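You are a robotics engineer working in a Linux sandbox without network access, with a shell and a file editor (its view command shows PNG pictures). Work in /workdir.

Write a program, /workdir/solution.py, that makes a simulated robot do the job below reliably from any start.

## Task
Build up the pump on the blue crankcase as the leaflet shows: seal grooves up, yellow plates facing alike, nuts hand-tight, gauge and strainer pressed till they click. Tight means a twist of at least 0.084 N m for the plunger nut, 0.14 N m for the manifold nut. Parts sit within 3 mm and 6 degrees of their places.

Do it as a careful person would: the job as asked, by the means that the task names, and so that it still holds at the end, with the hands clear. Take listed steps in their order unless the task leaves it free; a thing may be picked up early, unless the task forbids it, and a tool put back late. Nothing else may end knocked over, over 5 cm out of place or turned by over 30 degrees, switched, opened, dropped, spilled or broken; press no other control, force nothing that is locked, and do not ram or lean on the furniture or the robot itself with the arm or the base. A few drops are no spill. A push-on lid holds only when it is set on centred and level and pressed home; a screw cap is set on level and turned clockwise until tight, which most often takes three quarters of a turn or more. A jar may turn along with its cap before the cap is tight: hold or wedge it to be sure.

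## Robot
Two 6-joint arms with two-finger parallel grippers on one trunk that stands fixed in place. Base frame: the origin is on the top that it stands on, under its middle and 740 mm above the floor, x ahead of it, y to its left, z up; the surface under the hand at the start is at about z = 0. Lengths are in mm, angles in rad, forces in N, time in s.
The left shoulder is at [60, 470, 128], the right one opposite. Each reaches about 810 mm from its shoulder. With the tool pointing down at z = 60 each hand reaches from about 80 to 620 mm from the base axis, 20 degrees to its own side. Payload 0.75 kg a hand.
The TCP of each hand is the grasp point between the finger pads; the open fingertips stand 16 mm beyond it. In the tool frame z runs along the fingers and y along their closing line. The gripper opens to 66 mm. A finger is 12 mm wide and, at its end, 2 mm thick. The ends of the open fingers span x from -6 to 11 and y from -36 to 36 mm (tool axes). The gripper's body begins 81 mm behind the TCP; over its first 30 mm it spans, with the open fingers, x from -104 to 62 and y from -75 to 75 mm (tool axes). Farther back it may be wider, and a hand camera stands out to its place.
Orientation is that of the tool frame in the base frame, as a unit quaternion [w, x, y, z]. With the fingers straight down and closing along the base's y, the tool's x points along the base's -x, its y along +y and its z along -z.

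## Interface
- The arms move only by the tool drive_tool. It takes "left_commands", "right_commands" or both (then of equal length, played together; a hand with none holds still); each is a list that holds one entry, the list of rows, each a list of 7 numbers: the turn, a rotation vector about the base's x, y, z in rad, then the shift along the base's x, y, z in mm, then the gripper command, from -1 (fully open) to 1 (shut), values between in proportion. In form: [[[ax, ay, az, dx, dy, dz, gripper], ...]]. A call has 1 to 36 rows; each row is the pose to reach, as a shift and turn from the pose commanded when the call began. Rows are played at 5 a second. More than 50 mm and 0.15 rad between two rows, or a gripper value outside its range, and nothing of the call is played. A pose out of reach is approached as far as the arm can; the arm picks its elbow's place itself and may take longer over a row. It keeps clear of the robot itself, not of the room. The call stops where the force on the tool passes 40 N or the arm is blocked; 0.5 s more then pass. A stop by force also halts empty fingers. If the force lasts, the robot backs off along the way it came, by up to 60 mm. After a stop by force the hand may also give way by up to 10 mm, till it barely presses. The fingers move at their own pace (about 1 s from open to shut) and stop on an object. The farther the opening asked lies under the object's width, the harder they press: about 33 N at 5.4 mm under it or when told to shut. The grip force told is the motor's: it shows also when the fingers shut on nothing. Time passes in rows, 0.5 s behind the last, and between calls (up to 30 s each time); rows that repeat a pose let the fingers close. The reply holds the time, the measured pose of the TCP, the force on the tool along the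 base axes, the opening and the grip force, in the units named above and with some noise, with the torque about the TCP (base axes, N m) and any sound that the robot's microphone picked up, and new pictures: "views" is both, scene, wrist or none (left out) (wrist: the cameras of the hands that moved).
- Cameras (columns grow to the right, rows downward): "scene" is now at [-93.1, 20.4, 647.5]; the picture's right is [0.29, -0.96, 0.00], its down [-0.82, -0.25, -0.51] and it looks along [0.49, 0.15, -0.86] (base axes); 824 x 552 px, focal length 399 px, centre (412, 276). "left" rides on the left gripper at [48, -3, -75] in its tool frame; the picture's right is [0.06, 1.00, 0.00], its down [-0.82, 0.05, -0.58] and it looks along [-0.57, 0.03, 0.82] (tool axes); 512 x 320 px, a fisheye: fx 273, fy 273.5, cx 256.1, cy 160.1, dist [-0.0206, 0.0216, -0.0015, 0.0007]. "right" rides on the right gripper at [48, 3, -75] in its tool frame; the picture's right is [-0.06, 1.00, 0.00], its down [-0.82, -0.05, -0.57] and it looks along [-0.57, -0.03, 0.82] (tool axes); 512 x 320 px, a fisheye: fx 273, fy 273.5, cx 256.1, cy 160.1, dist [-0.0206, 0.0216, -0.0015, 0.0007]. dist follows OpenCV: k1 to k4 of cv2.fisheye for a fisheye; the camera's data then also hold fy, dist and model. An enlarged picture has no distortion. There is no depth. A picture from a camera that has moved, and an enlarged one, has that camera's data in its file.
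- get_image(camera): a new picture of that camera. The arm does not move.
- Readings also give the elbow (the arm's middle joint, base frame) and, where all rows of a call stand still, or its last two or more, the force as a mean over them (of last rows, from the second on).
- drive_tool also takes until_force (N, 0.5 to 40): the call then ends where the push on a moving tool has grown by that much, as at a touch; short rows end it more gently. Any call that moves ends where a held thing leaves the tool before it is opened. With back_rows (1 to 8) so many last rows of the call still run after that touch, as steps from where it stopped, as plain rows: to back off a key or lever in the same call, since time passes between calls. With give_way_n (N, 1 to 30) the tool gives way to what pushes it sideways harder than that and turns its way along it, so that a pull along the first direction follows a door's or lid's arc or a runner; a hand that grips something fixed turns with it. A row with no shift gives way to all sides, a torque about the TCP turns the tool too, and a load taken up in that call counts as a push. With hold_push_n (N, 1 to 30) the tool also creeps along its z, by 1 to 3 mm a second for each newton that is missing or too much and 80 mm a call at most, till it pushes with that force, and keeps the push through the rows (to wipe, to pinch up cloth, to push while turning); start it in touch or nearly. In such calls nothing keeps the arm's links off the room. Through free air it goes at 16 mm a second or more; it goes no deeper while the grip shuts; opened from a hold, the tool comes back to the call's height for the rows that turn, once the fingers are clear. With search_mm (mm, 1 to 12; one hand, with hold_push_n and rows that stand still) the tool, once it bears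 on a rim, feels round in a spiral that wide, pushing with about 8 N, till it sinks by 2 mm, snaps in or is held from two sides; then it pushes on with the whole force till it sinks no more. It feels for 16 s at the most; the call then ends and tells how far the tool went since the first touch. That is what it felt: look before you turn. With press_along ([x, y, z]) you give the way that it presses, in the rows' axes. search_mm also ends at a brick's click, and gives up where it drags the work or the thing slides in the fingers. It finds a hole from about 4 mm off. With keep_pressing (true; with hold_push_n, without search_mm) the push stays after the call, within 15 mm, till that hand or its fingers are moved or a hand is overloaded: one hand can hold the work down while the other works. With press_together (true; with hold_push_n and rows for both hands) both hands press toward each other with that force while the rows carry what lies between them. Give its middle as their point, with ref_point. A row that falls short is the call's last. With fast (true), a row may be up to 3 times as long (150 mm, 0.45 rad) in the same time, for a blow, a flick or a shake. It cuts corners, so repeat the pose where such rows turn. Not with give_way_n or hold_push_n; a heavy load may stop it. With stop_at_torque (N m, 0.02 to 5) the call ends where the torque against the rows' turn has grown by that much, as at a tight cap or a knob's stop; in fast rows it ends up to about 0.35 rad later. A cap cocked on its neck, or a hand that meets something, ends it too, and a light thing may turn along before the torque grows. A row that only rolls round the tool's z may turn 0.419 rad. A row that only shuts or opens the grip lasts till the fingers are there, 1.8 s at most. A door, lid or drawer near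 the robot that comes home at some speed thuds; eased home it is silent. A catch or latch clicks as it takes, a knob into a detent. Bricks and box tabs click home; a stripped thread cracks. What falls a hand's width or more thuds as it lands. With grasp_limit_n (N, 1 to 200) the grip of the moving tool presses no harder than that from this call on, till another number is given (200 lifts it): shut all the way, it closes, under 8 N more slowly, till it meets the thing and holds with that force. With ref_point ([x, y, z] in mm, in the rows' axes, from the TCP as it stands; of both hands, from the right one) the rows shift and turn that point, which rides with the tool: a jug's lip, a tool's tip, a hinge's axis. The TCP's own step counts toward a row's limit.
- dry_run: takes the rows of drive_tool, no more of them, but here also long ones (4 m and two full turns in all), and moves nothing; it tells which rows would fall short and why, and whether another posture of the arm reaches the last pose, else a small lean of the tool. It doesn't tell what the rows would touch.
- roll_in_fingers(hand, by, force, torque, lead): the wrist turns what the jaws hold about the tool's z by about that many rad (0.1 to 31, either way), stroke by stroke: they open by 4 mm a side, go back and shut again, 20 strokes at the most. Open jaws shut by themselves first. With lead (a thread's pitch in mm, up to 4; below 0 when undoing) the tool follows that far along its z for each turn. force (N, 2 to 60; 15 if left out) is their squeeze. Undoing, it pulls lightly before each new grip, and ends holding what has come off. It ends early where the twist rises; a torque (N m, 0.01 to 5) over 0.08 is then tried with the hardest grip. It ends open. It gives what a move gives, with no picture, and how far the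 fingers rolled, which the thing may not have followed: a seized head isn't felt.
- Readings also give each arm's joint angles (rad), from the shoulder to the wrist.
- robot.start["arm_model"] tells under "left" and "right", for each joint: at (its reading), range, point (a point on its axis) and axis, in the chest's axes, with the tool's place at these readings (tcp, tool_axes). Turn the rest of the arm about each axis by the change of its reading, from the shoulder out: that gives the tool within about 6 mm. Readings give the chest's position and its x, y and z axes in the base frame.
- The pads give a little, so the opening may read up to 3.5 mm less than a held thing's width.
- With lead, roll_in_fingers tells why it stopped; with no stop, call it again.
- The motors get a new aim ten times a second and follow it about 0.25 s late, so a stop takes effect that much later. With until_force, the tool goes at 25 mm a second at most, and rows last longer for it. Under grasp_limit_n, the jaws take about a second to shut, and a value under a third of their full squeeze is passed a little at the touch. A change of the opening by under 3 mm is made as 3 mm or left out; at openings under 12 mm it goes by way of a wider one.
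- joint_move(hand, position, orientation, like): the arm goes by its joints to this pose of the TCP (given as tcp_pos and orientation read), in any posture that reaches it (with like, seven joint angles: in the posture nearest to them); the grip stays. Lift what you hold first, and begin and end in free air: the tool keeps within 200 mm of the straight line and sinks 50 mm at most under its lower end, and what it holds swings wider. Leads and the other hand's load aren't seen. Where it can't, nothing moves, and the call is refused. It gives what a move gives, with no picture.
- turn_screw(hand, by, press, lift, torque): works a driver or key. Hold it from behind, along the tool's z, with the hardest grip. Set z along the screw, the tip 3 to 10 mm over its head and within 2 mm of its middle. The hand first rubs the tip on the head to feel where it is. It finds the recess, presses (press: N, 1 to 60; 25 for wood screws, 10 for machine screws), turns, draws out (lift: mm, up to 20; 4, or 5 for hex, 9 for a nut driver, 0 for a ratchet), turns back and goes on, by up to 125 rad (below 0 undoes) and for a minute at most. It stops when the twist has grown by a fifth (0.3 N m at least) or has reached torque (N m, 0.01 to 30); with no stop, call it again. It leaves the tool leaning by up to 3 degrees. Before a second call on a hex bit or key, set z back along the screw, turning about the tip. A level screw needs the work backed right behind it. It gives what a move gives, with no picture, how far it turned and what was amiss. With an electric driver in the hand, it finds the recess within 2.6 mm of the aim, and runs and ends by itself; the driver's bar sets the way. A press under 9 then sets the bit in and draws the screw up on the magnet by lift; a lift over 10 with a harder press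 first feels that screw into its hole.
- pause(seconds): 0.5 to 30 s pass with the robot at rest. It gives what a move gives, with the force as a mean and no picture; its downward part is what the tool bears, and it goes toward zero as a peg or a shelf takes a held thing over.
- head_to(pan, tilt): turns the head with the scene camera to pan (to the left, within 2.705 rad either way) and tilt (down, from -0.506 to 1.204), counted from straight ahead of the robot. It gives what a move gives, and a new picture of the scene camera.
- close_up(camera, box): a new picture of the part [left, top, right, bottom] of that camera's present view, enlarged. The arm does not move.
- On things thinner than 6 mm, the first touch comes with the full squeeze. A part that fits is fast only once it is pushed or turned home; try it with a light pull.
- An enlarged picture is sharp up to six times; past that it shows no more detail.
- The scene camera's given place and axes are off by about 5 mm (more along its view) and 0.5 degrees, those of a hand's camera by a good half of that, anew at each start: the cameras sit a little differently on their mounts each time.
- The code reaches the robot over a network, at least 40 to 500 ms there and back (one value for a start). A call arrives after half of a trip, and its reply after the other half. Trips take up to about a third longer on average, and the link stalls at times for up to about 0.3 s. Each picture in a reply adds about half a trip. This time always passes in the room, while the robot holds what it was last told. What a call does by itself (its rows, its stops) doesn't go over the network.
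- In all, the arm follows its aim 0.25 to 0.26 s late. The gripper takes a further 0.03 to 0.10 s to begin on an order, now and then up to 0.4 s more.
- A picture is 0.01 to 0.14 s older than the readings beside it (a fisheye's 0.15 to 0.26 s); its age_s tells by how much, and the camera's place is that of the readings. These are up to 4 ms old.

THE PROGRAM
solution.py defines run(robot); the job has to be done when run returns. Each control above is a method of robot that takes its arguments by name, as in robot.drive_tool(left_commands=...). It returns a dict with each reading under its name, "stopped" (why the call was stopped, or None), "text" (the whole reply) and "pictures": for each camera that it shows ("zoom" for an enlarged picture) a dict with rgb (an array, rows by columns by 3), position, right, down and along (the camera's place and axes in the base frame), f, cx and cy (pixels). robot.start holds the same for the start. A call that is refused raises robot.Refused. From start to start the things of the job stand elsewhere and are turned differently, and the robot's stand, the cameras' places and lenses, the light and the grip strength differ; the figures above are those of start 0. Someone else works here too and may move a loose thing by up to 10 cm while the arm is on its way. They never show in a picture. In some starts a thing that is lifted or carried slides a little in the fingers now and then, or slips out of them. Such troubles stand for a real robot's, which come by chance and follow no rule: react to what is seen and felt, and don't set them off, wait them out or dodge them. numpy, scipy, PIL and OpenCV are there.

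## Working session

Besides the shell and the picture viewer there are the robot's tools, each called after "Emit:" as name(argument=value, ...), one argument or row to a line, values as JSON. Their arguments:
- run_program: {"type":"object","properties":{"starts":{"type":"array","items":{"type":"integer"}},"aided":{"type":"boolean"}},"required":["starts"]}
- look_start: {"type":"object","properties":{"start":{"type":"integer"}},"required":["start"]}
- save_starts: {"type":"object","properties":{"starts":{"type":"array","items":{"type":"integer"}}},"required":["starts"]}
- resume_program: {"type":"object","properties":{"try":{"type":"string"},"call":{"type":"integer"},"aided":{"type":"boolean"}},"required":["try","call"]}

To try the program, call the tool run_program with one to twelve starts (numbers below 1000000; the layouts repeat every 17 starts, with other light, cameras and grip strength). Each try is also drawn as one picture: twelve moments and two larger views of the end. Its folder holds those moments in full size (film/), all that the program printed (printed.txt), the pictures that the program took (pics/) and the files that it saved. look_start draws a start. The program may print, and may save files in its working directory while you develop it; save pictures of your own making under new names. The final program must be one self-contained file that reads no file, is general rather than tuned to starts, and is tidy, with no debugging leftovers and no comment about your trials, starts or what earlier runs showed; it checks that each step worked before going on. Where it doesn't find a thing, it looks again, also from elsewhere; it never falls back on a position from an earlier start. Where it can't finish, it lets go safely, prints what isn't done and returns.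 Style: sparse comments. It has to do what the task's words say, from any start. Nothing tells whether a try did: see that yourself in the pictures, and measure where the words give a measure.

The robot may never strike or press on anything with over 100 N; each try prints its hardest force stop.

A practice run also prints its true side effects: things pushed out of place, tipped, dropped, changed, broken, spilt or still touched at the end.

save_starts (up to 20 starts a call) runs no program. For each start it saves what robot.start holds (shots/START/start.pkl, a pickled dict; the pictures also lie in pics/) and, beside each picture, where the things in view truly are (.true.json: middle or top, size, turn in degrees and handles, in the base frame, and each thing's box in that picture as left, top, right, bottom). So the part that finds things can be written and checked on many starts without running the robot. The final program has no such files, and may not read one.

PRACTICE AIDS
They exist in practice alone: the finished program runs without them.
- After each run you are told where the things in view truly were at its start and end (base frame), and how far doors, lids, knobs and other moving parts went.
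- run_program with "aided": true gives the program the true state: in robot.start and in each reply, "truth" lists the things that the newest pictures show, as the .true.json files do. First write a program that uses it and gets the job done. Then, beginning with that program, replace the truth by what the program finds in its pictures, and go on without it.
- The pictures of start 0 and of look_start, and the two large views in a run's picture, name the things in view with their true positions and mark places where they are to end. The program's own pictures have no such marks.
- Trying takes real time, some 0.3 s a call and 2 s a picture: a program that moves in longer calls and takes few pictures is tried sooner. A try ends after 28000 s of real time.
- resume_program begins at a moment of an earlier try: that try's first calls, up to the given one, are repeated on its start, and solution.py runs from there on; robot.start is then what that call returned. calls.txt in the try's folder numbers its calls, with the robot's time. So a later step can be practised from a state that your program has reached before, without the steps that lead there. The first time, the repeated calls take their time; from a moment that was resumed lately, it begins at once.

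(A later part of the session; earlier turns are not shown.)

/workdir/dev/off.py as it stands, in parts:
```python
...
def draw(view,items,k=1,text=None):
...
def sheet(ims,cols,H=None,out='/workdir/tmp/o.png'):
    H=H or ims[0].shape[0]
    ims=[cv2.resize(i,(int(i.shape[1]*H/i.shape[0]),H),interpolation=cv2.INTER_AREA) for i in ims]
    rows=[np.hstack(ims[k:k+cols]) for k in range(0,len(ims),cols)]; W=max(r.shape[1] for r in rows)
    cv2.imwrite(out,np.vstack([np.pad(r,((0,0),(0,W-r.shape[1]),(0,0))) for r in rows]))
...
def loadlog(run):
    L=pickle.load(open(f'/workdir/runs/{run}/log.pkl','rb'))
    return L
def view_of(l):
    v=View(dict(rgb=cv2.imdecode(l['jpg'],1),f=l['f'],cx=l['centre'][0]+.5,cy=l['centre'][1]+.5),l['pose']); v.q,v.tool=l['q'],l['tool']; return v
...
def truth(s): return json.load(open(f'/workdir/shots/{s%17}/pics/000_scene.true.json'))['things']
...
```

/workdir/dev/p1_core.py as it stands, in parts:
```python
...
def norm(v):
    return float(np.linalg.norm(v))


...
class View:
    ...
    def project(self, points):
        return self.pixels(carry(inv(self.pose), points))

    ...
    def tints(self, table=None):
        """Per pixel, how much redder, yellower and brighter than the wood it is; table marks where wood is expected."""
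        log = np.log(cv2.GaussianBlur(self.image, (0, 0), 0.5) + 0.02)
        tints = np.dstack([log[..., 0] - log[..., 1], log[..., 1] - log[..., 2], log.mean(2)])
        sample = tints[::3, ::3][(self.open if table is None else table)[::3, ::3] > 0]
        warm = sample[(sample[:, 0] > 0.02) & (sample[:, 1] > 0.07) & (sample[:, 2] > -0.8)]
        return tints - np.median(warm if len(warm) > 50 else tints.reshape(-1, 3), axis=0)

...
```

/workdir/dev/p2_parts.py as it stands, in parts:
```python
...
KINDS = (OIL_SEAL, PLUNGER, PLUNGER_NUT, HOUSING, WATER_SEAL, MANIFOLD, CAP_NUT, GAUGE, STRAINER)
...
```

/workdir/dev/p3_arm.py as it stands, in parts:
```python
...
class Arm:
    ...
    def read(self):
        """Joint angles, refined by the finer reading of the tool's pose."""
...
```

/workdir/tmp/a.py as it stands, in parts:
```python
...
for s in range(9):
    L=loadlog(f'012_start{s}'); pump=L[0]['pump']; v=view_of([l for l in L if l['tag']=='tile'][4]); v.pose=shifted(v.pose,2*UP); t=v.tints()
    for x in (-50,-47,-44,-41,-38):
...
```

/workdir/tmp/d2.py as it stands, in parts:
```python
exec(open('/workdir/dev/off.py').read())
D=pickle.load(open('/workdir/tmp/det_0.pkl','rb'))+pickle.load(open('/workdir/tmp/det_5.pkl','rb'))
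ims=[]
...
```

View /workdir/start0/pics/000_scene.png

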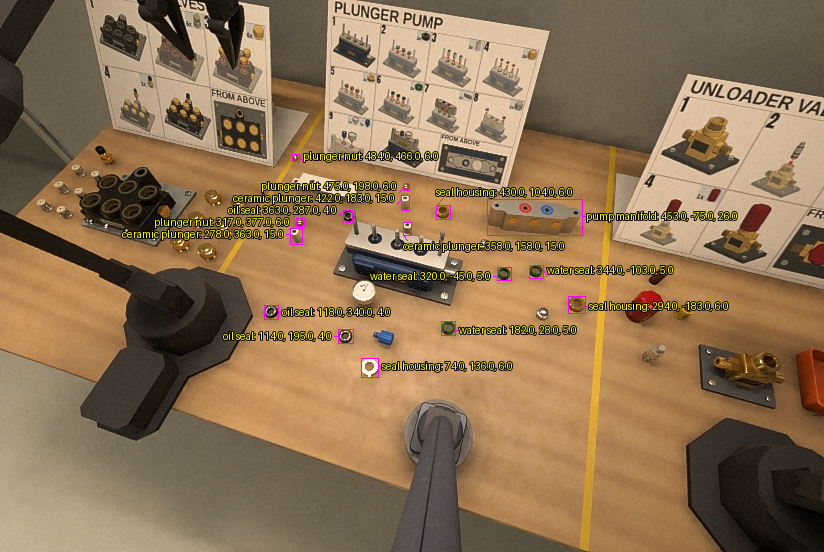

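```bash
cd /workdir; python - <<'E'
exec(open('dev/off.py').read())
print(truth(0)[0])
for s in range(17):
    print(s, [(t['name'].split()[-1][:4], int(t['centre'][0]),int(t['centre'][1]), t.get('tilt')) for t in truth(s) if t.get('tilt',0) not in (0,None) ], len(truth(s)), [ (t['centre'],t['yaw']) for t in truth(s) if 'manif' in t['name']])
E
ls -la --time-style=full-iso runs/012_start0 runs/012_start8 | head -40; tail -2 runs/012_start0/calls.txt; ls -la --time-style=full-iso -d runs/012_start*/log.pkl runs/011*/calls.txt; cat dev/x1.py; cat runs/030_start0/say.txt | tail -60
```

```text
{'name': 'oil seal', 'centre': [114.0, 195.0, 4.0], 'size': [24.0, 24.0, 9.0], 'yaw': 106.0, 'tilt': 0, 'foot_top_z': [0.0, 9.0], 'box': [338, 329, 353, 343]}
0 [] 16 [([453.0, -75.0, 26.0], 100.0)]
1 [] 16 [([456.0, -106.0, 26.0], -91.0)]
2 [] 16 [([432.0, -282.0, 26.0], -67.0)]
3 [] 16 [([434.0, -134.0, 26.0], 79.0)]
4 [] 16 [([370.0, -282.0, 26.0], 10.0)]
5 [] 16 [([50.0, 157.0, 26.0], 85.0)]
6 [] 16 [([336.0, -345.0, 26.0], 14.0)]
7 [] 16 [([291.0, -159.0, 26.0], -105.0)]
8 [] 16 [([441.0, -150.0, 26.0], -72.0)]
9 [] 16 [([21.0, -182.0, 26.0], 52.0)]
10 [] 16 [([239.0, -295.0, 26.0], -102.0)]
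11 [] 16 [([274.0, -86.0, 26.0], -72.0)]
12 [] 16 [([379.0, -208.0, 26.0], 68.0)]
13 [] 16 [([420.0, -245.0, 26.0], -24.0)]
14 [] 16 [([403.0, -64.0, 26.0], 98.0)]
15 [] 16 [([413.0, -246.0, 26.0], 94.0)]
16 [] 16 [([363.0, 31.0, 26.0], 67.0)]
runs/012_start0:
total 14856
drwxr-xr-x  4 agent agent     4096 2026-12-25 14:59:00.154702845 +0000 .
drwxr-xr-x 44 agent agent     4096 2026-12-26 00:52:05.606702845 +0000 ..
-rw-r--r--  1 agent agent     1109 1970-01-01 00:00:00.000000000 +0000 calls.txt
drwxr-xr-x  2 agent agent     4096 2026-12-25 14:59:00.126702845 +0000 film
-rw-r--r--  1 agent agent  1567685 1970-01-01 00:00:00.000000000 +0000 film.png
-rw-r--r--  1 agent agent 13582724 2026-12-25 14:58:54.394702845 +0000 log.pkl
drwxr-xr-x  2 agent agent     4096 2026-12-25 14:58:52.846845229 +0000 pics
-rw-r--r--  1 agent agent        0 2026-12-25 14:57:49.622704140 +0000 printed.txt
-rw-r--r--  1 agent agent     1805 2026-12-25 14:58:51.586702845 +0000 say.txt
-rw-r--r--  1 agent agent    31980 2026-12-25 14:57:49.159440997 +0000 solution.py

runs/012_start8:
total 13384
drwxr-xr-x  4 agent agent     4096 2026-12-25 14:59:00.590702845 +0000 .
drwxr-xr-x 44 agent agent     4096 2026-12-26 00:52:05.606702845 +0000 ..
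-rw-r--r--  1 agent agent     1132 1970-01-01 00:00:00.000000000 +0000 calls.txt
drwxr-xr-x  2 agent agent     4096 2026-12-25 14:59:00.562702845 +0000 film
-rw-r--r--  1 agent agent  1573989 1970-01-01 00:00:00.000000000 +0000 film.png
-rw-r--r--  1 agent agent 12070106 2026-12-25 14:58:54.382702845 +0000 log.pkl
drwxr-xr-x  2 agent agent     4096 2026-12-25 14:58:52.918007157 +0000 pics
-rw-r--r--  1 agent agent        0 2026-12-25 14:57:47.270702845 +0000 printed.txt
-rw-r--r--  1 agent agent     1809 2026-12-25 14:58:49.514702845 +0000 say.txt
-rw-r--r--  1 agent agent    31980 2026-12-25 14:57:46.831775481 +0000 solution.py
56 99.8 s close_up
57 105.4 s drive_tool
-rw-r--r-- 1 agent agent     1209 1970-01-01 00:00:00.000000000 +0000 runs/011_start3/calls.txt
-rw-r--r-- 1 agent agent 13582724 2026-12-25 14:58:54.394702845 +0000 runs/012_start0/log.pkl
-rw-r--r-- 1 agent agent 14124319 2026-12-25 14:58:39.890702845 +0000 runs/012_start1/log.pkl
-rw-r--r-- 1 agent agent 12994388 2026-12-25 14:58:42.710702845 +0000 runs/012_start2/log.pkl
-rw-r--r-- 1 agent agent 14301104 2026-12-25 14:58:55.606702845 +0000 runs/012_start3/log.pkl
-rw-r--r-- 1 agent agent 12214261 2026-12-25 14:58:38.523539694 +0000 runs/012_start4/log.pkl
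-rw-r--r-- 1 agent agent 13708508 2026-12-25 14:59:03.578702845 +0000 runs/012_start5/log.pkl
-rw-r--r-- 1 agent agent 12157468 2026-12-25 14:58:43.138702845 +0000 runs/012_start6/log.pkl
-rw-r--r-- 1 agent agent 14507277 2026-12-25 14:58:59.566702845 +0000 runs/012_start7/log.pkl
-rw-r--r-- 1 agent agent 12070106 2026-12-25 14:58:54.382702845 +0000 runs/012_start8/log.pkl

import pickle
np.set_printoptions(precision=2, suppress=True, linewidth=200)
LOG=[]
def say(*a): print(*a,file=open('say.txt','a'))
def keep(tag,view,**kw):
    LOG.append(dict(tag=tag,jpg=cv2.imencode('.png',view.rgb)[1],f=view.f,centre=view.centre,pose=view.pose,q=getattr(view,'q',None),tool=getattr(view,'tool',None),**kw))
def bearing(arm,point): return float(np.arctan2(*(point-arm.shoulder)[1::-1]))
def park(arm):
    T=arm.tool(); goal=frame((260,-470*arm.sign,300),facing(0))
    arm.move(goal,width=WIDEST)
def calibrate(arm,bench):
    shape=crankcase_shape(); mid=carry(bench.pump,(0,0,DECK)); way=bearing(arm,mid)
    for k,(yaw,pitch,roll,far) in enumerate(((0,.1,0,240),(1.5,0,0,200),(2.6,-.2,0,200),(.7,.3,.3,200),(-.7,.3,-.3,200),(-1.5,0,0,200),(0,-.25,0,200),(0,.5,0,220))):
        for lean in np.arange(0,1.1,.1):
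            R=turn(lean*vec(np.sin(way),-np.cos(way),0))@facing(way+yaw,pitch,roll)
            sight=R@unit(vec(-.25,0,1))
            eye=mid-sight*far; T=frame(eye-R@arm.mount[:3,3],R)
            T=shifted(T,-sight*max(0,195-T[2,3])/max(.3,-sight[2]))
            if arm.reaches(T,.06): break
        else: continue
        st=arm.move(T,rest=2)
        view=arm.look(mid,125); arm.mask_fingers(view)
        fit=view.locate(shape,bench.pump,50,(10,10,10,.1,.1,.1),(0,.04,-.04,.08,-.08,.12,-.12))
        d=nudge_of(inv(bench.pump)@fit.pose)
        say(arm.name,k,round(lean,1),st,'miss',(arm.tool()[:3,3]-T[:3,3]),'d',d[:3],np.degrees(d[3:]),round(fit.share,2),int(fit.count))
        keep('cal',view,arm=arm.name,fit=fit.pose,info=fit.information,share=fit.share,width=arm.width)
        if fit.share>.5:
            arm.learn(lambda e: inv(arm.camera(view.q,e))@bench.pump, inv(view.pose)@fit.pose, fit.information,(.3,.3,.3,.003,.003,.003))
    say(np.degrees(arm.errors[:6]),arm.errors[6:10]*1000,arm.errors[10:13],np.degrees(arm.errors[13:16]),arm.errors[16:])
def run(robot):
    link=Link(robot); bench=Bench(link)
    for arm in link.arms: park(arm)
    bench.find_crankcase(); say(bench.pump[:3,3],yaw_of(bench.pump),nudge_of(bench.correction))
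    keep('wide',bench.wide,pump=bench.pump)
    y0=bench.pump[1,3]
    for x,ys in ((90,(-300,0,300)),(270,(-320,0,320)),(480,(-320,0,320))):
        for y in ys: keep('tile',bench.zoom(vec(x,y0+y,0),1.9))
    for arm in link.arms:
        calibrate(arm,bench)
        for w in (24,):
            arm.jaws(w,3); v=arm.look(carry(arm.tool(),(0,0,5)),35); keep('fingers',v,arm=arm.name,width=arm.width,errors=arm.errors)
        for dy in (-60,60):
            P=carry(bench.pump,(95,dy,0))
            if (P[1]>0)!=(arm.name=='left'): continue
            for lean in np.arange(0,1,.1):
                sight=rot_x(lean*arm.sign)@-UP; R=turn_onto(-UP,sight)@facing(bearing(arm,P),.25)
                T=frame(P-sight*290-R@arm.mount[:3,3],R)
                if arm.reaches(T,.05) and T[2,3]>180:
                    arm.move(T,rest=2,width=WIDEST); keep('behind',arm.look(P,115),arm=arm.name,width=arm.width); break
        park(arm)
    pickle.dump(LOG,open('log.pkl','wb'))
    lower [-0.97  0.16 -1.91] [0.4, -3.5, 5.5]
    lower [-0.98 -0.39 -1.82] [-0.9, -0.6, 7.5]
    lower [-1.07 -0.48 -1.92] [-1.5, -7.0, 7.8]
    lower [-1.07 -0.48 -1.83] [-2.1, -7.8, 10.2]
  down [166.07 -14.52  -1.17] target [165. -15.   0.]
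  see seal housing [166.54 -14.04  -1.39] moved [ 0.47  0.48 -0.22] 0.545
seal housing 42.0 left 16.6 lean 0.0 t 943.4 cpu 0.955
  see seal housing [166.12 -13.41  -0.48] moved [-0.42  0.63  0.91] 0.906
  see seal housing [165.9  -13.46  -0.51] moved [-0.22 -0.05 -0.03] 0.896
    settled 0 [-1.02  0.44 -0.51  1.47 -0.99  4.33]
    settled 6 [-0.5   0.41 -0.33  2.2  -2.48 -1.38]
  shut 26.6 19.4 [-0.31  0.68 -0.35] 971.3
  held [ 3.72  0.04 20.33] change [ 0.27  0.04 -0.22 -0.09 -0.07  0.  ] 0.841 26.6
  held [ 3.72  0.04 20.31] change [ 0.   -0.01  0.02 -0.04  0.02  0.  ] 0.939 26.6
  pump [-0.02 -0.16 -0.05  0.05  0.14  0.03] 0.995
    settled 2 [-0.4  -0.44 -0.65  3.14 -5.17 -0.36]
    lower [ -0.36  -0.08 -17.24] [-1.3, 2.0, -0.1]
    lower [ -0.05   0.13 -14.83] [-2.5, 1.9, 0.7]
    lower [ -0.66   1.14 -13.67] [2.3, -3.8, 2.7]
    lower [ -0.55   0.55 -11.65] [2.8, -4.1, 2.1]
    lower [ -0.69   1.07 -10.59] [0.9, -3.2, 2.5]
    lower [-0.4   0.49 -7.43] [2.7, -4.0, 3.2]
    lower [ 0.63 -0.08 -3.11] [-3.8, 4.2, -1.0]
    lower [-0.87  0.35 -0.24] [6.6, -8.1, 0.6]
  peck (0, 0) 0.236 993.0
    lower [-1.08 -0.19 -4.8 ] [0.6, 0.2, 3.0]
    lower [-1.15 -0.09 -2.49] [-0.3, 2.1, 3.8]
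    lower [-1.11 -0.04 -2.38] [3.1, -4.3, 7.0]
    lower [-1.11  0.1  -2.3 ] [1.6, -3.6, 9.7]
    lower [-1.06  0.25 -1.5 ] [-5.5, 6.9, 10.3]
    lower [-1.11  0.3  -1.38] [-0.9, 2.7, 2.8]
    lower [-1.08  0.27 -1.35] [-1.5, 0.6, 9.1]
    lower [-1.17  0.34 -0.5 ] [1.5, -1.6, 14.7]
  home -2.002 26.6 1002.3
  seated [ 1.01 -0.03  1.22] 0.78
CHECKPOINT housings call 604 t 1005.9
water seal -42.0 left 16.2 lean 0.0 t 1005.9 cpu 3.157
  see water seal [188.35  36.83   0.83] moved [-3.32  0.65  0.83] 0.872
  see water seal [187.52  36.59   0.5 ] moved [-0.82 -0.25 -0.33] 0.789
    settled 1 [-0.71 -0.12 -0.69  4.81  4.78 -1.94]
    settled 1 [ 0.13 -0.79  0.1  10.65  2.45 -4.14]
  shut 14.6 9.1 [ 0.74 -1.3   0.3 ] 1027.5
LOST the water seal is not in the hand
water seal -42.0 left 11.831 lean 0.4 t 1036.6 cpu 2.877
  see water seal [328.52 -43.38   1.11] moved [-2.02 -8.22  1.11] 0.418
LOST the water seal is not where it was
REFOUND [330.54 -35.16   0.  ]
water seal -42.0 left 11.4 lean 0.4 t 1058.4 cpu 2.826
  see water seal [328.87 -42.01   1.34] moved [-1.67 -6.85  1.34] 0.398
LOST the water seal is not where it was
REFOUND [330.54 -35.16   0.  ]
water seal -42.0 left 11.4 lean 0.4 t 1077.5 cpu 2.56
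  see water seal [329.63 -42.88   0.76] moved [-0.91 -7.72  0.76] 0.375
LOST the water seal is not where it was
REFOUND [330.54 -35.16   0.  ]
water seal -42.0 left 11.2 lean 0.4 t 1096.2 cpu 4.547
  see water seal [329.23 -43.18   0.91] moved [-1.31 -8.02  0.91] 0.231
LOST the water seal is not where it was
  TEXT 638 drive_tool ['left hand out of reach, approached as far as the arm can: row 12 (row 12: the arm is stretched; short by 5.0 mm and 0.0 rad)']
REFOUND [330.54 -35.16   0.  ]
```

```bash
cd /workdir; python - <<'E'
exec(open('dev/off.py').read())
L=loadlog('030_start0')
K={k.name:k for k in KINDS}
ims=[]
for l in L:
    if l['tag'] in('see','held','seated') and (l['kind']=='water seal' or l['share']<0.8):
        v=view_of(l); ims.append(draw(v,[(K[l['kind']].shape,l['fit'],(0,0,255))],1,'%s %s %.2f w%.0f'%(l['tag'],l['kind'],l['share'],l['width'])))
print(len(ims)); sheet(ims[-15:],5,300)
E
ls -la --time-style=full-iso runs/030_start0 | head -20; tail -1 runs/030_start0/calls.txt; grep -c close_up runs/030_start0/calls.txt; head -40 runs/030_start0/say.txt
```

```text
16
total 33360
drwxr-xr-x  4 agent agent     4096 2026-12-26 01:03:57.390702845 +0000 .
drwxr-xr-x 44 agent agent     4096 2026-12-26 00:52:05.606702845 +0000 ..
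-rw-r--r--  1 agent agent    14378 1970-01-01 00:00:00.000000000 +0000 calls.txt
-rw-r--r--  1 agent agent 11147489 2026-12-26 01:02:10.966702845 +0000 ck_housings.pkl
-rw-r--r--  1 agent agent 11147310 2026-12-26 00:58:58.106702845 +0000 ck_nuts.pkl
drwxr-xr-x  2 agent agent     4096 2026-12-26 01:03:56.878702845 +0000 film
-rw-r--r--  1 agent agent  1536422 1970-01-01 00:00:00.000000000 +0000 film.png
-rw-r--r--  1 agent agent 10194265 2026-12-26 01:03:31.194702845 +0000 log.pkl
drwxr-xr-x  2 agent agent     4096 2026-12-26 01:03:30.937577441 +0000 pics
-rw-r--r--  1 agent agent      766 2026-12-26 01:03:31.198702845 +0000 printed.txt
-rw-r--r--  1 agent agent    11131 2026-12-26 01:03:30.214702845 +0000 say.txt
-rw-r--r--  1 agent agent    76719 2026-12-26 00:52:05.615613667 +0000 solution.py
640 1112.8 s get_image
105
plunger nut -42.0 left 16.0 lean 0.0 t 450.3 cpu 1.839
  see plunger nut [483.24 205.63   0.61] moved [ 0.62 -4.07  0.61] 0.617
  see plunger nut [483.12 205.38   1.43] moved [-0.12 -0.25  0.82] 0.713
    settled 4 [ 0.44  0.71 -0.41 -5.07 -4.32  0.9 ]
    settled 2 [ 0.39  0.08 -0.62  4.49  6.9  -1.79]
  shut 12.3 18.2 [1.   0.41 0.77] 476.7
  held [ 0.76  0.03 17.81] change [0.11 0.04 1.21 0.1  0.04 0.2 ] 0.528 12.3
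  held [ 0.64  0.03 18.05] change [ 0.11 -0.01 -0.24 -0.01  0.33 -0.02] 0.695 12.3
  pump [-0.29 -0.04  0.03  0.02 -0.05  0.03] 0.992
    settled 5 [ 0.13  0.07 -0.83 12.23 -8.17  0.83]
    lower [-0.32  0.   -0.29] [-4.1, 7.7, -0.5]
  peck (0, 0) 0.29 490.5
  stroke 0 8 0.667 0 12.3 0.16 [-0.42 -0.33  0.53] 499.2 [([108.0, 126.0], 136.0, 0, [120.0, 132.0])]
    settled 2 [-1.21  0.52 -1.   -0.24  1.63  1.88]
  stroke 1 8 1.333 0 12.3 0.17 [-0.21 -0.32  0.21] 517.5 [([108.0, 125.0], -104.0, 0, [119.0, 131.0])]
    settled 1 [  0.45   0.84   0.22  -8.1  -14.12  -1.13]
  stroke 2 8 1.917 1 14.0 0.13 [-1.65 -0.75  1.45] 533.2 [([108.0, 124.0], 66.0, 0, [118.0, 131.0])]
    settled 3 [ 0.48 -0.4  -0.2   0.33  3.11 -8.34]
  stroke 3 4 2.25 0 12.3 0.16 [-0.48 -0.07  0.11] 547.6 [([108.0, 124.0], -42.0, 0, [118.0, 130.0])]
    settled 3 [ -0.73  -0.63   0.72 -13.96   1.82  -0.91]
  stroke 4 8 2.917 0 12.3 0.15 [ 0.22 -0.44  1.9 ] 567.1 [([108.0, 123.0], 78.0, 0, [117.0, 129.0])]
    settled 3 [-0.42  1.53 -0.65  5.95 -6.28 -2.08]
  stroke 5 8 3.583 0 12.3 0.16 [-2.95 -0.03  0.81] 586.5 [([108.0, 122.0], -101.0, 0, [116.0, 129.0])]
    settled 0 [-1.08  0.37  1.04  1.62 -1.4   1.29]
  stroke 6 8 4.25 0 12.3 0.16 [-1.96 -0.18  2.06] 603.4 [([108.0, 122.0], 20.0, 0, [115.0, 128.0])]
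  STOPPED 365 drive_tool stopped in row 8 (left hand): the arm was blocked (hand on something outside); the commanded pose is now the measured one
  TEXT 366 drive_tool ['left hand out of reach, approached as far as the arm can: row 14 (row 14: joint 6 at its end (1 is at the shoulder); short by 2.0 mm and 0.07 rad)']
    NOT settled 0 [    8.26     1.07     0.35   -32.03    91.55 -2987.33]
  stroke 7 8 4.917 0 12.3 0.14 [-0.22 -0.28 -0.01] 626.6 [([108.0, 122.0], 81.0, 0, [116.0, 128.0])]
    settled 4 [  0.34  -1.02  -0.42 -13.84  -4.26  -4.41]
  stroke 8 8 5.5 1 14.0 0.14 [ 0.55 -0.02  0.97] 645.1 [([108.0, 121.0], -94.0, 0, [115.0, 128.0])]
  STOPPED 385 drive_tool stopped in row 6 (left hand): the arm was blocked (hand on something outside); the commanded pose is now the measured one
  STOPPED 386 drive_tool stopped in row 4 (left hand): the arm was blocked (hand on something outside); the commanded pose is now the measured one
    NOT settled 0 [   6.67    0.46    0.44  -31.43  -42.51 1209.76]
  stroke 9 4 5.833 0 12.0 0.18 [ 5.36 -0.99  0.99] 659.0 [([108.0, 121.0], -159.0, 0, [115.0, 127.0])]
  STOPPED 394 drive_tool stopped in row 8 (left hand): the arm was blocked (hand on something outside); the commanded pose is now the measured one
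  TEXT 395 drive_tool ['left hand out of reach, approached as far as the arm can: row 15 (row 15: joint 6 at its end (1 is at the shoulder); short by 2.0 mm and 0.175 rad)']
    NOT settled 0 [    9.51     3.41    -0.02    14.91    20.05 -3062.08]
  stroke 10 8 6.5 0 12.3 0.21 [ 4.22 -1.21  0.31] 685.7 [([108.0, 121.0], -159.0, 0, [115.0, 127.0])]
    settled 4 [-0.82 -1.58  1.66 -9.45  1.39 -5.71]
```

View /workdir/tmp/o.png

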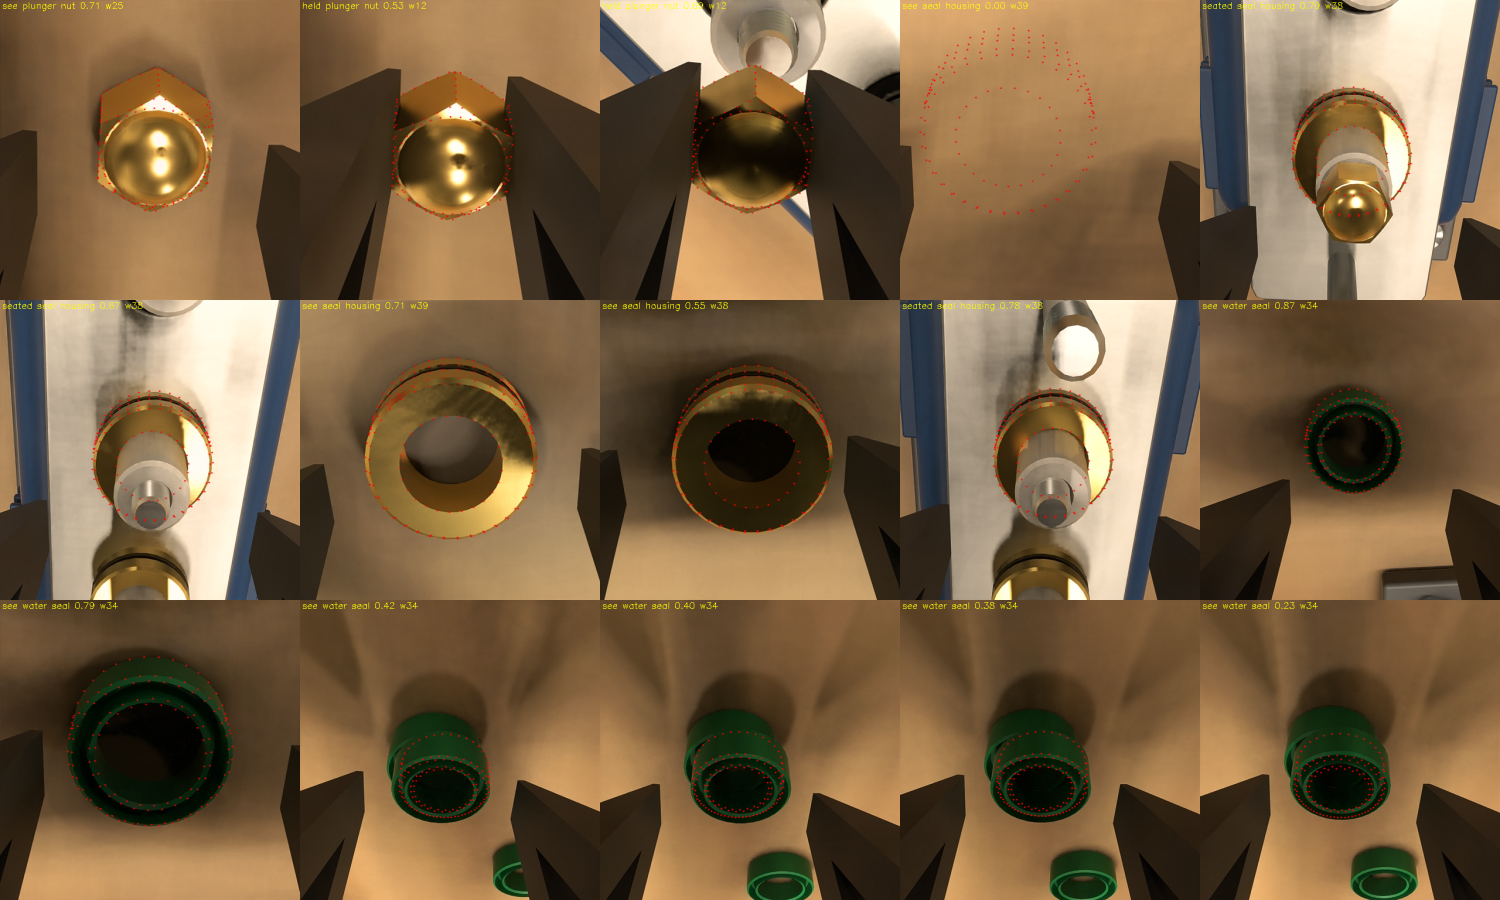

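```bash
cd /workdir; grep -l roll_in runs/*/calls.txt; grep -n "roll_in" dev/*.py | head; for f in $(grep -l roll_in runs/*/calls.txt); do d=$(dirname $f); grep -n -i "roll" $d/say.txt $d/printed.txt | cut -c1-400 | head -12; done; grep -h "TEXT" runs/*/say.txt | sed 's/[0-9.-]\+/N/g' | cut -c1-200 | sort | uniq -c | sort -rn | head -20; grep -h STOPPED runs/*/say.txt | sed 's/[0-9.-]\+/N/g' | cut -c1-220 | sort | uniq -c | sort -rn | head; cat runs/030_start0/printed.txt
```

```text
    589   TEXT N drive_tool ['stops so far: N, the hardest at N N']
    122   TEXT N drive_tool ['stops so far: N']
     22   TEXT N drive_tool ["left hand out of reach, approached as far as the arm can: row N (row N: the arm would meet the robot's body; short by N mm and N rad)"]
      2   TEXT N drive_tool ['left hand out of reach, approached as far as the arm can: row N (row N: joint N at its end (N is at the shoulder); short by N mm and N rad)']
      1   TEXT N drive_tool ['right hand out of reach, approached as far as the arm can: row N (row N: the arm is stretched; short by N mm and N rad)']
      1   TEXT N drive_tool ['left hand out of reach, approached as far as the arm can: row N (row N: the arm is stretched; short by N mm and N rad)']
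     47   STOPPED N drive_tool stopped in row N (left hand): the held thing left the tool; the commanded pose is now the measured one
     10   STOPPED N drive_tool stopped in row N (left hand): the arm was blocked (hand on something outside); the commanded pose is now the measured one
      8   STOPPED N drive_tool stopped in row N (left hand): the force on the tool passed its limit at N N (the readings are from after the stop); the commanded pose is now the measured one
      3   STOPPED N drive_tool stopped in row N (left hand): the torque grew by the amount asked; the commanded pose is now the measured one
      1   STOPPED N drive_tool stopped in row N (left hand): the arm was blocked (hand on the other arm); the commanded pose is now the measured one
Traceback (most recent call last):
  File "solution.py", line 1497, in run
    try: go(Counting(robot))
         ~~^^^^^^^^^^^^^^^^^
  File "solution.py", line 1548, in go
    for y in RODS: put(w,Seat(WATER_SEAL,y,DECK+12,DECK+12,123,12))
                   ~~~^^^^^^^^^^^^^^^^^^^^^^^^^^^^^^^^^^^^^^^^^^^^^
  File "solution.py", line 1535, in put
    plan,held=fetch(w,seat); w.fit(seat,plan,held); w.filled.append(seat)
              ~~~~~^^^^^^^^
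  File "solution.py", line 1533, in fetch
    raise Trouble('gave up')
<run_path>.Trouble: gave up
```

```bash
cd /workdir; python - <<'E'
exec(open('dev/off.py').read())
D=pickle.load(open('/workdir/tmp/det_0.pkl','rb'))+pickle.load(open('/workdir/tmp/det_5.pkl','rb'))
ims=[]
for s in (0,4,7,8):
    L=loadlog(f'012_start{s}')
    for t in truth(s):
        if t['name']=='plunger nut' and not any(d[0]==s and d[5]=='plunger nut' and d[2]=='plunger nut' and d[7]>.35 and norm(np.array(t['centre'][:2])-d[3][:2])<22 for d in D):
            P=np.array(t['centre'])
            for l in L:
                if l['tag']=='tile':
                    v=view_of(l); u=v.project(P).astype(int); r=60
                    if 30<u[0]<794 and 30<u[1]<522:
                        ti=v.tints()
                        crop=lambda a: cv2.resize(np.pad(a,((r,r),(r,r),(0,0)))[u[1]:u[1]+2*r,u[0]:u[0]+2*r],(240,240),interpolation=cv2.INTER_NEAREST)
                        ims+=[crop(v.rgb[:,:,::-1])]+[crop(np.repeat(np.clip(128+ti[...,k:k+1]*g,0,255).astype(np.uint8),3,2)) for k,g in ((0,800),(1,300),(2,250))]
                        m=ti[...,1]>0.15; print(s,P,np.percentile(ti[m],[10,50,90],axis=0).T.ravel())
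                        break
sheet(ims,8)
E
```

```text
0 [484. 466.   6.] [-0.01  0.01  0.09  0.16  0.33  0.56 -0.28 -0.15 -0.02]
4 [262. 354.   6.] [-0.01  0.    0.1   0.17  0.3   0.4  -0.4  -0.24 -0.02]
7 [411. 433.   6.] [-0.01  0.    0.1   0.18  0.33  0.48 -0.5  -0.26 -0.04]
8 [306. 358.   6.] [-0.01 -0.    0.1   0.17  0.31  0.42 -0.48 -0.24 -0.02]
```

View /workdir/tmp/o.png

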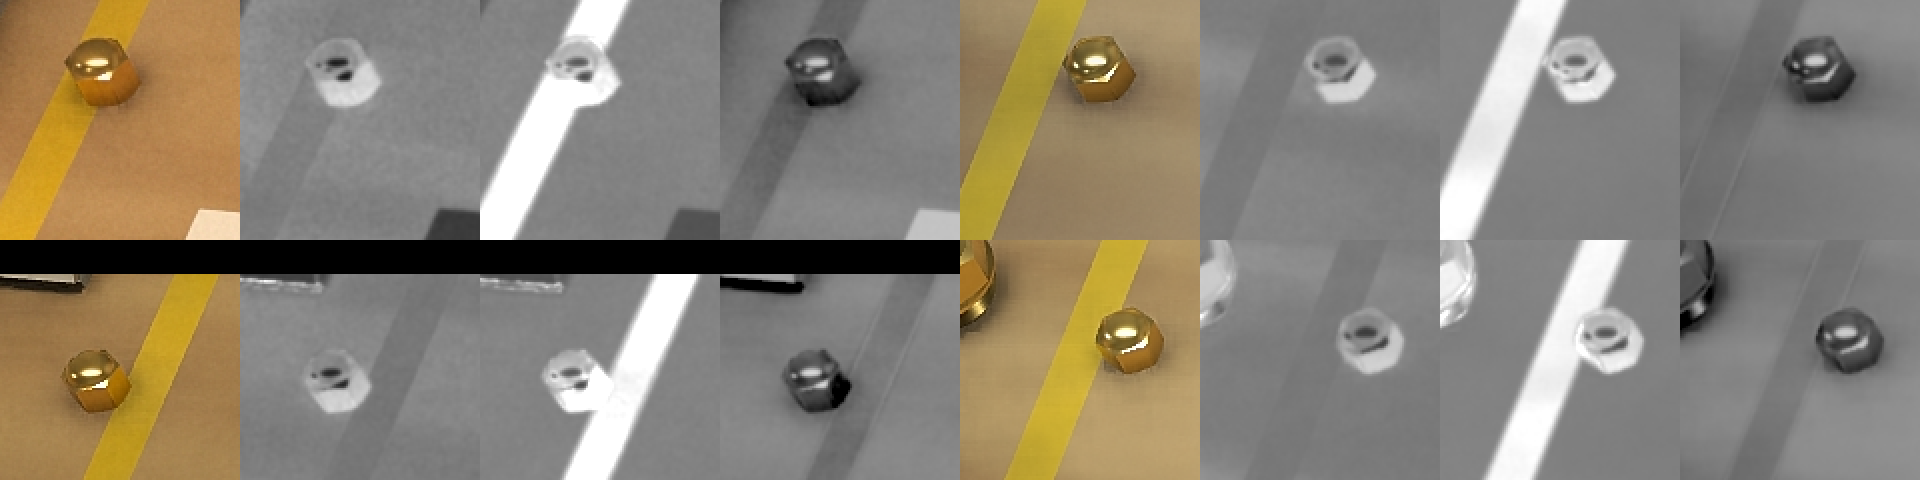

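```bash
cd /workdir; for r in 022_start0 022_start2 023_start0 024_start0 025_start0; do echo == $r; grep -E "tamp|seated|home|press|^[a-zA-Z]" runs/$r/say.txt | cut -c1-150 | head -48; done | tail -90; grep -c "left the tool" runs/*/say.txt | grep -v ":0"; grep -B3 -m3 "left the tool" runs/029_start0/say.txt | cut -c1-200; sed -n 40,75p runs/030_start0/say.txt | cut -c1-170
```

```text
== 022_start0
== 022_start2
== 023_start0
CHECKPOINT cal call 41 t 102.7
oil seal -42.0 left 17.0 lean 0.0 t 102.7 cpu 2.395
  home 5.051 23.2
  before tamp 0.834 17.9
    press 12 [-2.6, 2.4, 18.9] [284.05 113.5   98.71] False
  after tamp 0.644
  seated [ 0.09 -0.13  1.05] 0.415
oil seal 0.0 left 17.0 lean 0.0 t 183.7 cpu 1.391
== 024_start0
CHECKPOINT cal call 41 t 102.5
oil seal -42.0 left 17.0 lean 0.0 t 102.5 cpu 2.084
  home 5.637 23.2
  before tamp -0.017 18.2
    press 12 [2.5, -5.2, 18.8] [282.44 112.68  98.12] False
  after tamp 0.018
  seated [-0.07 -0.54  0.95] 0.475
oil seal 0.0 left 17.0 lean 0.0 t 185.7 cpu 1.575
  home 5.238 23.2
  before tamp 0.196 17.9
    press 12 [-0.1, -0.6, 16.4] [283.66 154.24  98.43] False
  after tamp 0.083
  seated [ 0.59 -0.03 -0.35] 0.5
oil seal 42.0 left 15.8 lean 0.0 t 240.8 cpu 0.653
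== 025_start0
CHECKPOINT cal call 41 t 100.7
oil seal -42.0 left 17.0 lean 0.0 t 100.7 cpu 2.25
  home 5.342 23.2
  before tamp 0.607 18.5
    press 12 [2.6, -3.8, 23.3] [282.06 113.52  98.53] False
  after tamp 0.437
  seated [-0.06 -0.7   0.39] 0.395
oil seal 0.0 left 17.0 lean 0.0 t 185.4 cpu 1.455
  home 6.135 23.5
  before tamp 0.253 17.9
    press 12 [-3.1, 4.8, 18.3] [284.07 154.8   98.41] False
  after tamp 0.043
  seated [ 0.17 -0.36  1.57] 0.574
oil seal 42.0 left 15.2 lean 0.2 t 242.9 cpu 0.752
  home 6.207 22.7
  before tamp 0.283 17.4
    press 12 [-1.1, -0.5, 21.1] [284.04 196.54  98.46] False
  after tamp 0.266
  seated [-0.08 -0.67 -0.21] 0.439
ceramic plunger -42.0 left 16.2 lean 0.0 t 299.7 cpu 1.808
  home 0.005 15.1
  seated [-0.12 -0.1   0.2 ] 0.724
ceramic plunger 0.0 left 16.2 lean 0.0 t 350.4 cpu 1.251
  home -2.365 15.1
  seated [-0.13 -0.54 -0.01] 0.763
ceramic plunger 42.0 left 16.2 lean 0.0 t 402.2 cpu 0.64
  home -0.605 15.1
  seated [ 0.33 -0.09  1.13] 0.751
CHECKPOINT plungers call 276 t 450.3
plunger nut 0 left 16.0 lean 0.0 t 450.3 cpu 1.214
CHECKPOINT nut call 296 t 484.2
left -0.794 [ 0.96  0.14  1.72  0.    1.31 -1.38]
runs/028_start0/say.txt:47
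    settled 4 [-0.82 -1.58  1.66 -9.45  1.39 -5.71]
  stroke 11 8 6.583 1 14.0 0.13 [-1.79 -0.53  1.77] 699.2 [([108.0, 120.0], 18.0, 0, [114.0, 127.0])]
    settled 2 [ -0.12  -0.54  -0.21 -14.91 -10.43  -3.43]
  stroke 12 8 7.25 0 12.3 0.16 [-0.59 -0.5   0.07] 718.5 [([108.0, 120.0], 141.0, 0, [113.0, 126.0])]
    settled 3 [ 0.34  0.3  -1.49  1.71  4.89  2.3 ]
  stroke 13 8 7.5 1 13.7 0.19 [ 0.38 -0.22  1.11] 734.0 [([108.0, 119.0], 28.0, 0, [113.0, 125.0])]
    settled 5 [-0.31 -0.02 -0.32 -1.24 -9.28  1.73]
  stroke 14 8 7.583 2 14.0 0.15 [-1.41 -0.34  0.54] 745.7 [([108.0, 119.0], 28.0, 0, [113.0, 125.0])]
  seated [-0.35 -0.45  0.6 ] 0.837
CHECKPOINT nuts call 454 t 748.7
seal housing -42.0 left 16.6 lean 0.0 t 748.7 cpu 2.887
  see seal housing [ 81.55 145.12  -0.73] moved [-0.82  2.23 -0.73] 0.821
  see seal housing [ 88.62 149.43  -0.73] moved [ 7.07  4.31 -0.  ] 0.0
LOST the seal housing is not where it was
REFOUND [119.5  215.34   0.  ]
seal housing -42.0 left 16.6 lean 0.0 t 782.2 cpu 2.295
  see seal housing [119.75 217.64  -0.42] moved [ 0.25  2.3  -0.42] 0.811
  see seal housing [119.77 217.67  -0.88] moved [ 0.01  0.03 -0.46] 0.81
    settled 0 [-0.17  0.12 -0.13 -1.97 -4.75  0.27]
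    settled 0 [ 0.63 -0.63 -0.68  1.09  2.34 -2.18]
  shut 26.3 18.9 [ 0.76 -0.38 -0.38] 803.5
  held [ 4.17 -0.03 19.64] change [ 0.13 -0.03  0.54 -0.63 -0.24  0.  ] 0.854 26.3
  held [ 4.21 -0.07 19.79] change [-0.05 -0.04 -0.15 -0.12  0.14  0.  ] 0.926 26.3
  pump [-0.28 -0.03  0.    0.02  0.08  0.05] 0.98
    settled 2 [-0.65 -0.02  0.2  -5.68  2.51  1.04]
    lower [  0.67   0.51 -17.32] [-3.5, 6.8, -1.2]
    lower [ -0.57   0.78 -14.67] [4.7, -6.9, 2.0]
    lower [ -0.45   0.6  -12.26] [3.6, -6.9, 2.6]
    lower [ -0.35   0.29 -10.34] [3.8, -5.7, 2.0]
    lower [-0.59  0.79 -9.86] [0.2, -1.9, 3.1]
    lower [-0.22  0.31 -4.33] [3.3, -6.6, 2.5]
    lower [-0.54 -0.16 -1.61] [-3.0, 6.2, -1.2]
    lower [ 0.02  0.12 -1.4 ] [-0.6, 0.2, 2.2]
    lower [-0.56 -0.11  0.21] [-2.7, 3.7, 0.8]
  peck (0, 0) -0.212 826.1
    lower [-0.54  0.18 -7.27] [-2.0, 2.2, 1.7]grep: runs/022_start0/say.txt: No such file or directory
```

```bash
cd /workdir; grep -rh -i "sound\|click\|thud" runs/*/say.txt runs/*/printed.txt | sort | uniq -c | head; python - <<'E'
import pickle
s=pickle.load(open('shots/0/start.pkl','rb')); print(list(s.keys())); print(s['text'][:1500])
E
nproc; free -g | head -2
```

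```text
['stopped', 'text', 'time', 'left_tcp_pos', 'left_orientation', 'left_wrist_force', 'left_wrist_torque', 'left_gripper_width', 'left_gripper_force', 'left_joint angles', 'left_elbow', 'right_tcp_pos', 'right_orientation', 'right_wrist_force', 'right_wrist_torque', 'right_gripper_width', 'right_gripper_force', 'right_joint angles', 'right_elbow', 'chest position', 'chest axes', 'head pan, tilt', 'pictures', 'arm_model']
time: 0.0
left_tcp_pos: [342.9, 438.6, 334.2]
left_orientation: [-0.008, -0.001, 1.0, 0.001]
left_wrist_force: [-0.2, -0.2, -0.6]
left_wrist_torque: [0.03, -0.03, 0.01]
left_gripper_width: 66.1
left_gripper_force: 0.1
left_joint angles: [0.11, -0.18, 0.0, 1.41, 0.0, 1.927, 0.11]
left_elbow: [64.9, 469.2, 433.9]
right_tcp_pos: [300.3, -470.8, 324.2]
right_orientation: [-0.008, 0.004, 1.0, 0.0]
right_wrist_force: [0.7, 0.2, -0.2]
right_wrist_torque: [0.0, 0.0, -0.01]
right_gripper_width: 66.1
right_gripper_force: 0.2
right_joint angles: [-0.003, -0.332, 0.0, 1.588, 0.0, 1.902, 0.002]
right_elbow: [17.9, -469.9, 431.0]
chest position: [-0.1, 0.1, 128.1]
chest axes: [[1.0, 0.0, 0.0], [0.0, 1.0, 0.0], [0.0, 0.0, 1.0]]
head pan, tilt: [0.297, 1.038]
2
               total        used        free      shared  buff/cache   available
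Mem:               3           0           3           0           0           3
```

```bash
cd /workdir; head -14 runs/028_start0/say.txt | cut -c1-220; echo ...; tail -32 runs/028_start0/say.txt | cut -c1-200; cat dev/x5.py; df -h /workdir | tail -1; du -sh runs
```

```text
plunger nut -42.0 left 16.0 lean 0.0 t 450.3 cpu 1.386
  see plunger nut [325.25 385.07   0.61] moved [ 2.77 -1.74  0.61] 0.671
  see plunger nut [324.92 385.31   0.67] moved [-0.33  0.25  0.06] 0.632
    settled 0 [ -1.71  -0.5   -1.43 -11.95   3.39   1.01]
    settled 1 [ 0.53  0.2   0.3  -5.12  3.68  4.4 ]
  shut 12.3 17.5 [-0.13  0.51  0.98] 466.2
  held [ 1.13 -0.02 18.21] change [-0.51 -0.02 -0.11 -0.08  0.97 -0.12] 0.565 12.3
  held [ 1.17 -0.02 18.15] change [-0.04  0.    0.06 -0.22  0.66  0.18] 0.669 12.3
  pump [-0.47  0.09 -0.    0.03  0.1   0.03] 0.976
    settled 4 [ 0.25 -0.53 -0.88  1.53  8.22  0.35]
    lower [ 0.01  0.01 -3.49] [-0.3, 2.1, 1.3]
    lower [-0.35 -0.15 -1.69] [-2.1, 5.0, -0.5]
    lower [-0.04 -0.4  -1.66] [-2.3, 6.5, -1.7]
    lower [-0.45  0.13 -0.47] [-2.7, 4.9, 1.8]
...
  TEXT 1056 drive_tool ['stops so far: 14, the hardest at 55 N']
  TEXT 1057 drive_tool ['stops so far: 14, the hardest at 55 N']
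  TEXT 1058 drive_tool ['stops so far: 14, the hardest at 55 N']
    settled 3 [-1.41 -1.4   0.92 -9.54  1.93  0.74]
  TEXT 1059 drive_tool ['stops so far: 14, the hardest at 55 N']
  STOPPED 1060 drive_tool stopped in row 22 (left hand): the held thing left the tool; the commanded pose is now the measured one
  TEXT 1060 drive_tool ['stops so far: 14, the hardest at 55 N']
  TEXT 1061 drive_tool ['stops so far: 14, the hardest at 55 N']
  stroke 68 8 45.833 0.0 0.14 [ -8.63 -10.49   2.84] 2435.7
  TEXT 1062 drive_tool ['stops so far: 14, the hardest at 55 N']
  TEXT 1063 drive_tool ['stops so far: 14, the hardest at 55 N']
  TEXT 1064 drive_tool ['stops so far: 14, the hardest at 55 N']
  TEXT 1065 drive_tool ['stops so far: 14, the hardest at 55 N']
  TEXT 1066 drive_tool ['stops so far: 14, the hardest at 55 N']
  TEXT 1067 drive_tool ['stops so far: 14, the hardest at 55 N']
  TEXT 1068 drive_tool ['stops so far: 14, the hardest at 55 N']
    settled 4 [-0.54 -0.17 -0.72 10.81  7.02 -1.11]
  TEXT 1069 drive_tool ['stops so far: 14, the hardest at 55 N']
  STOPPED 1070 drive_tool stopped in row 18 (left hand): the held thing left the tool; the commanded pose is now the measured one
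  TEXT 1070 drive_tool ['stops so far: 14, the hardest at 55 N']
  TEXT 1071 drive_tool ['stops so far: 14, the hardest at 55 N']
  stroke 69 8 46.5 0.0 0.1 [-11.27   0.02  -1.19] 2460.8
  TEXT 1072 drive_tool ['stops so far: 14, the hardest at 55 N']
  TEXT 1073 drive_tool ['stops so far: 14, the hardest at 55 N']
  TEXT 1074 drive_tool ['stops so far: 14, the hardest at 55 N']
  TEXT 1075 drive_tool ['stops so far: 14, the hardest at 55 N']
  TEXT 1076 drive_tool ['stops so far: 14, the hardest at 55 N']
    settled 2 [  0.3    0.01   0.32 -20.08  -6.87  -0.54]
  TEXT 1077 drive_tool ['stops so far: 14, the hardest at 55 N']
  TEXT 1078 drive_tool ['stops so far: 14, the hardest at 55 N']
  TEXT 1079 drive_tool ['stops so far: 14, the hardest at 55 N']
  seated [ 0.09 -0.17  1.09] 0.353

def go(robot):
    w=setup(robot); checkpoint(w,'cal')
    for y in RODS: put(w,Seat(OIL_SEAL,y,DECK-9,DECK,ROD_TOP,6),(19,12))
    for y in RODS: put(w,Seat(PLUNGER,y,DECK+1,DECK,ROD_TOP,6))
    checkpoint(w,'plungers')
    seat=Seat(PLUNGER_NUT,0,113,113,ROD_TOP,0.5)
    plan,held=fetch(w,seat); arm=plan.arm
    goal,held=w.thread_on(seat,plan,held)
    w.ctx=(arm,goal,held,seat)
    checkpoint(w,'nut')
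    say('left',arm.lower(goal,held[:3,3],EXACT),arm.q)
    shot(w,'nut',scale=6)
/dev/vda        252G  2.5G   79G   3% /
1008M	runs
```

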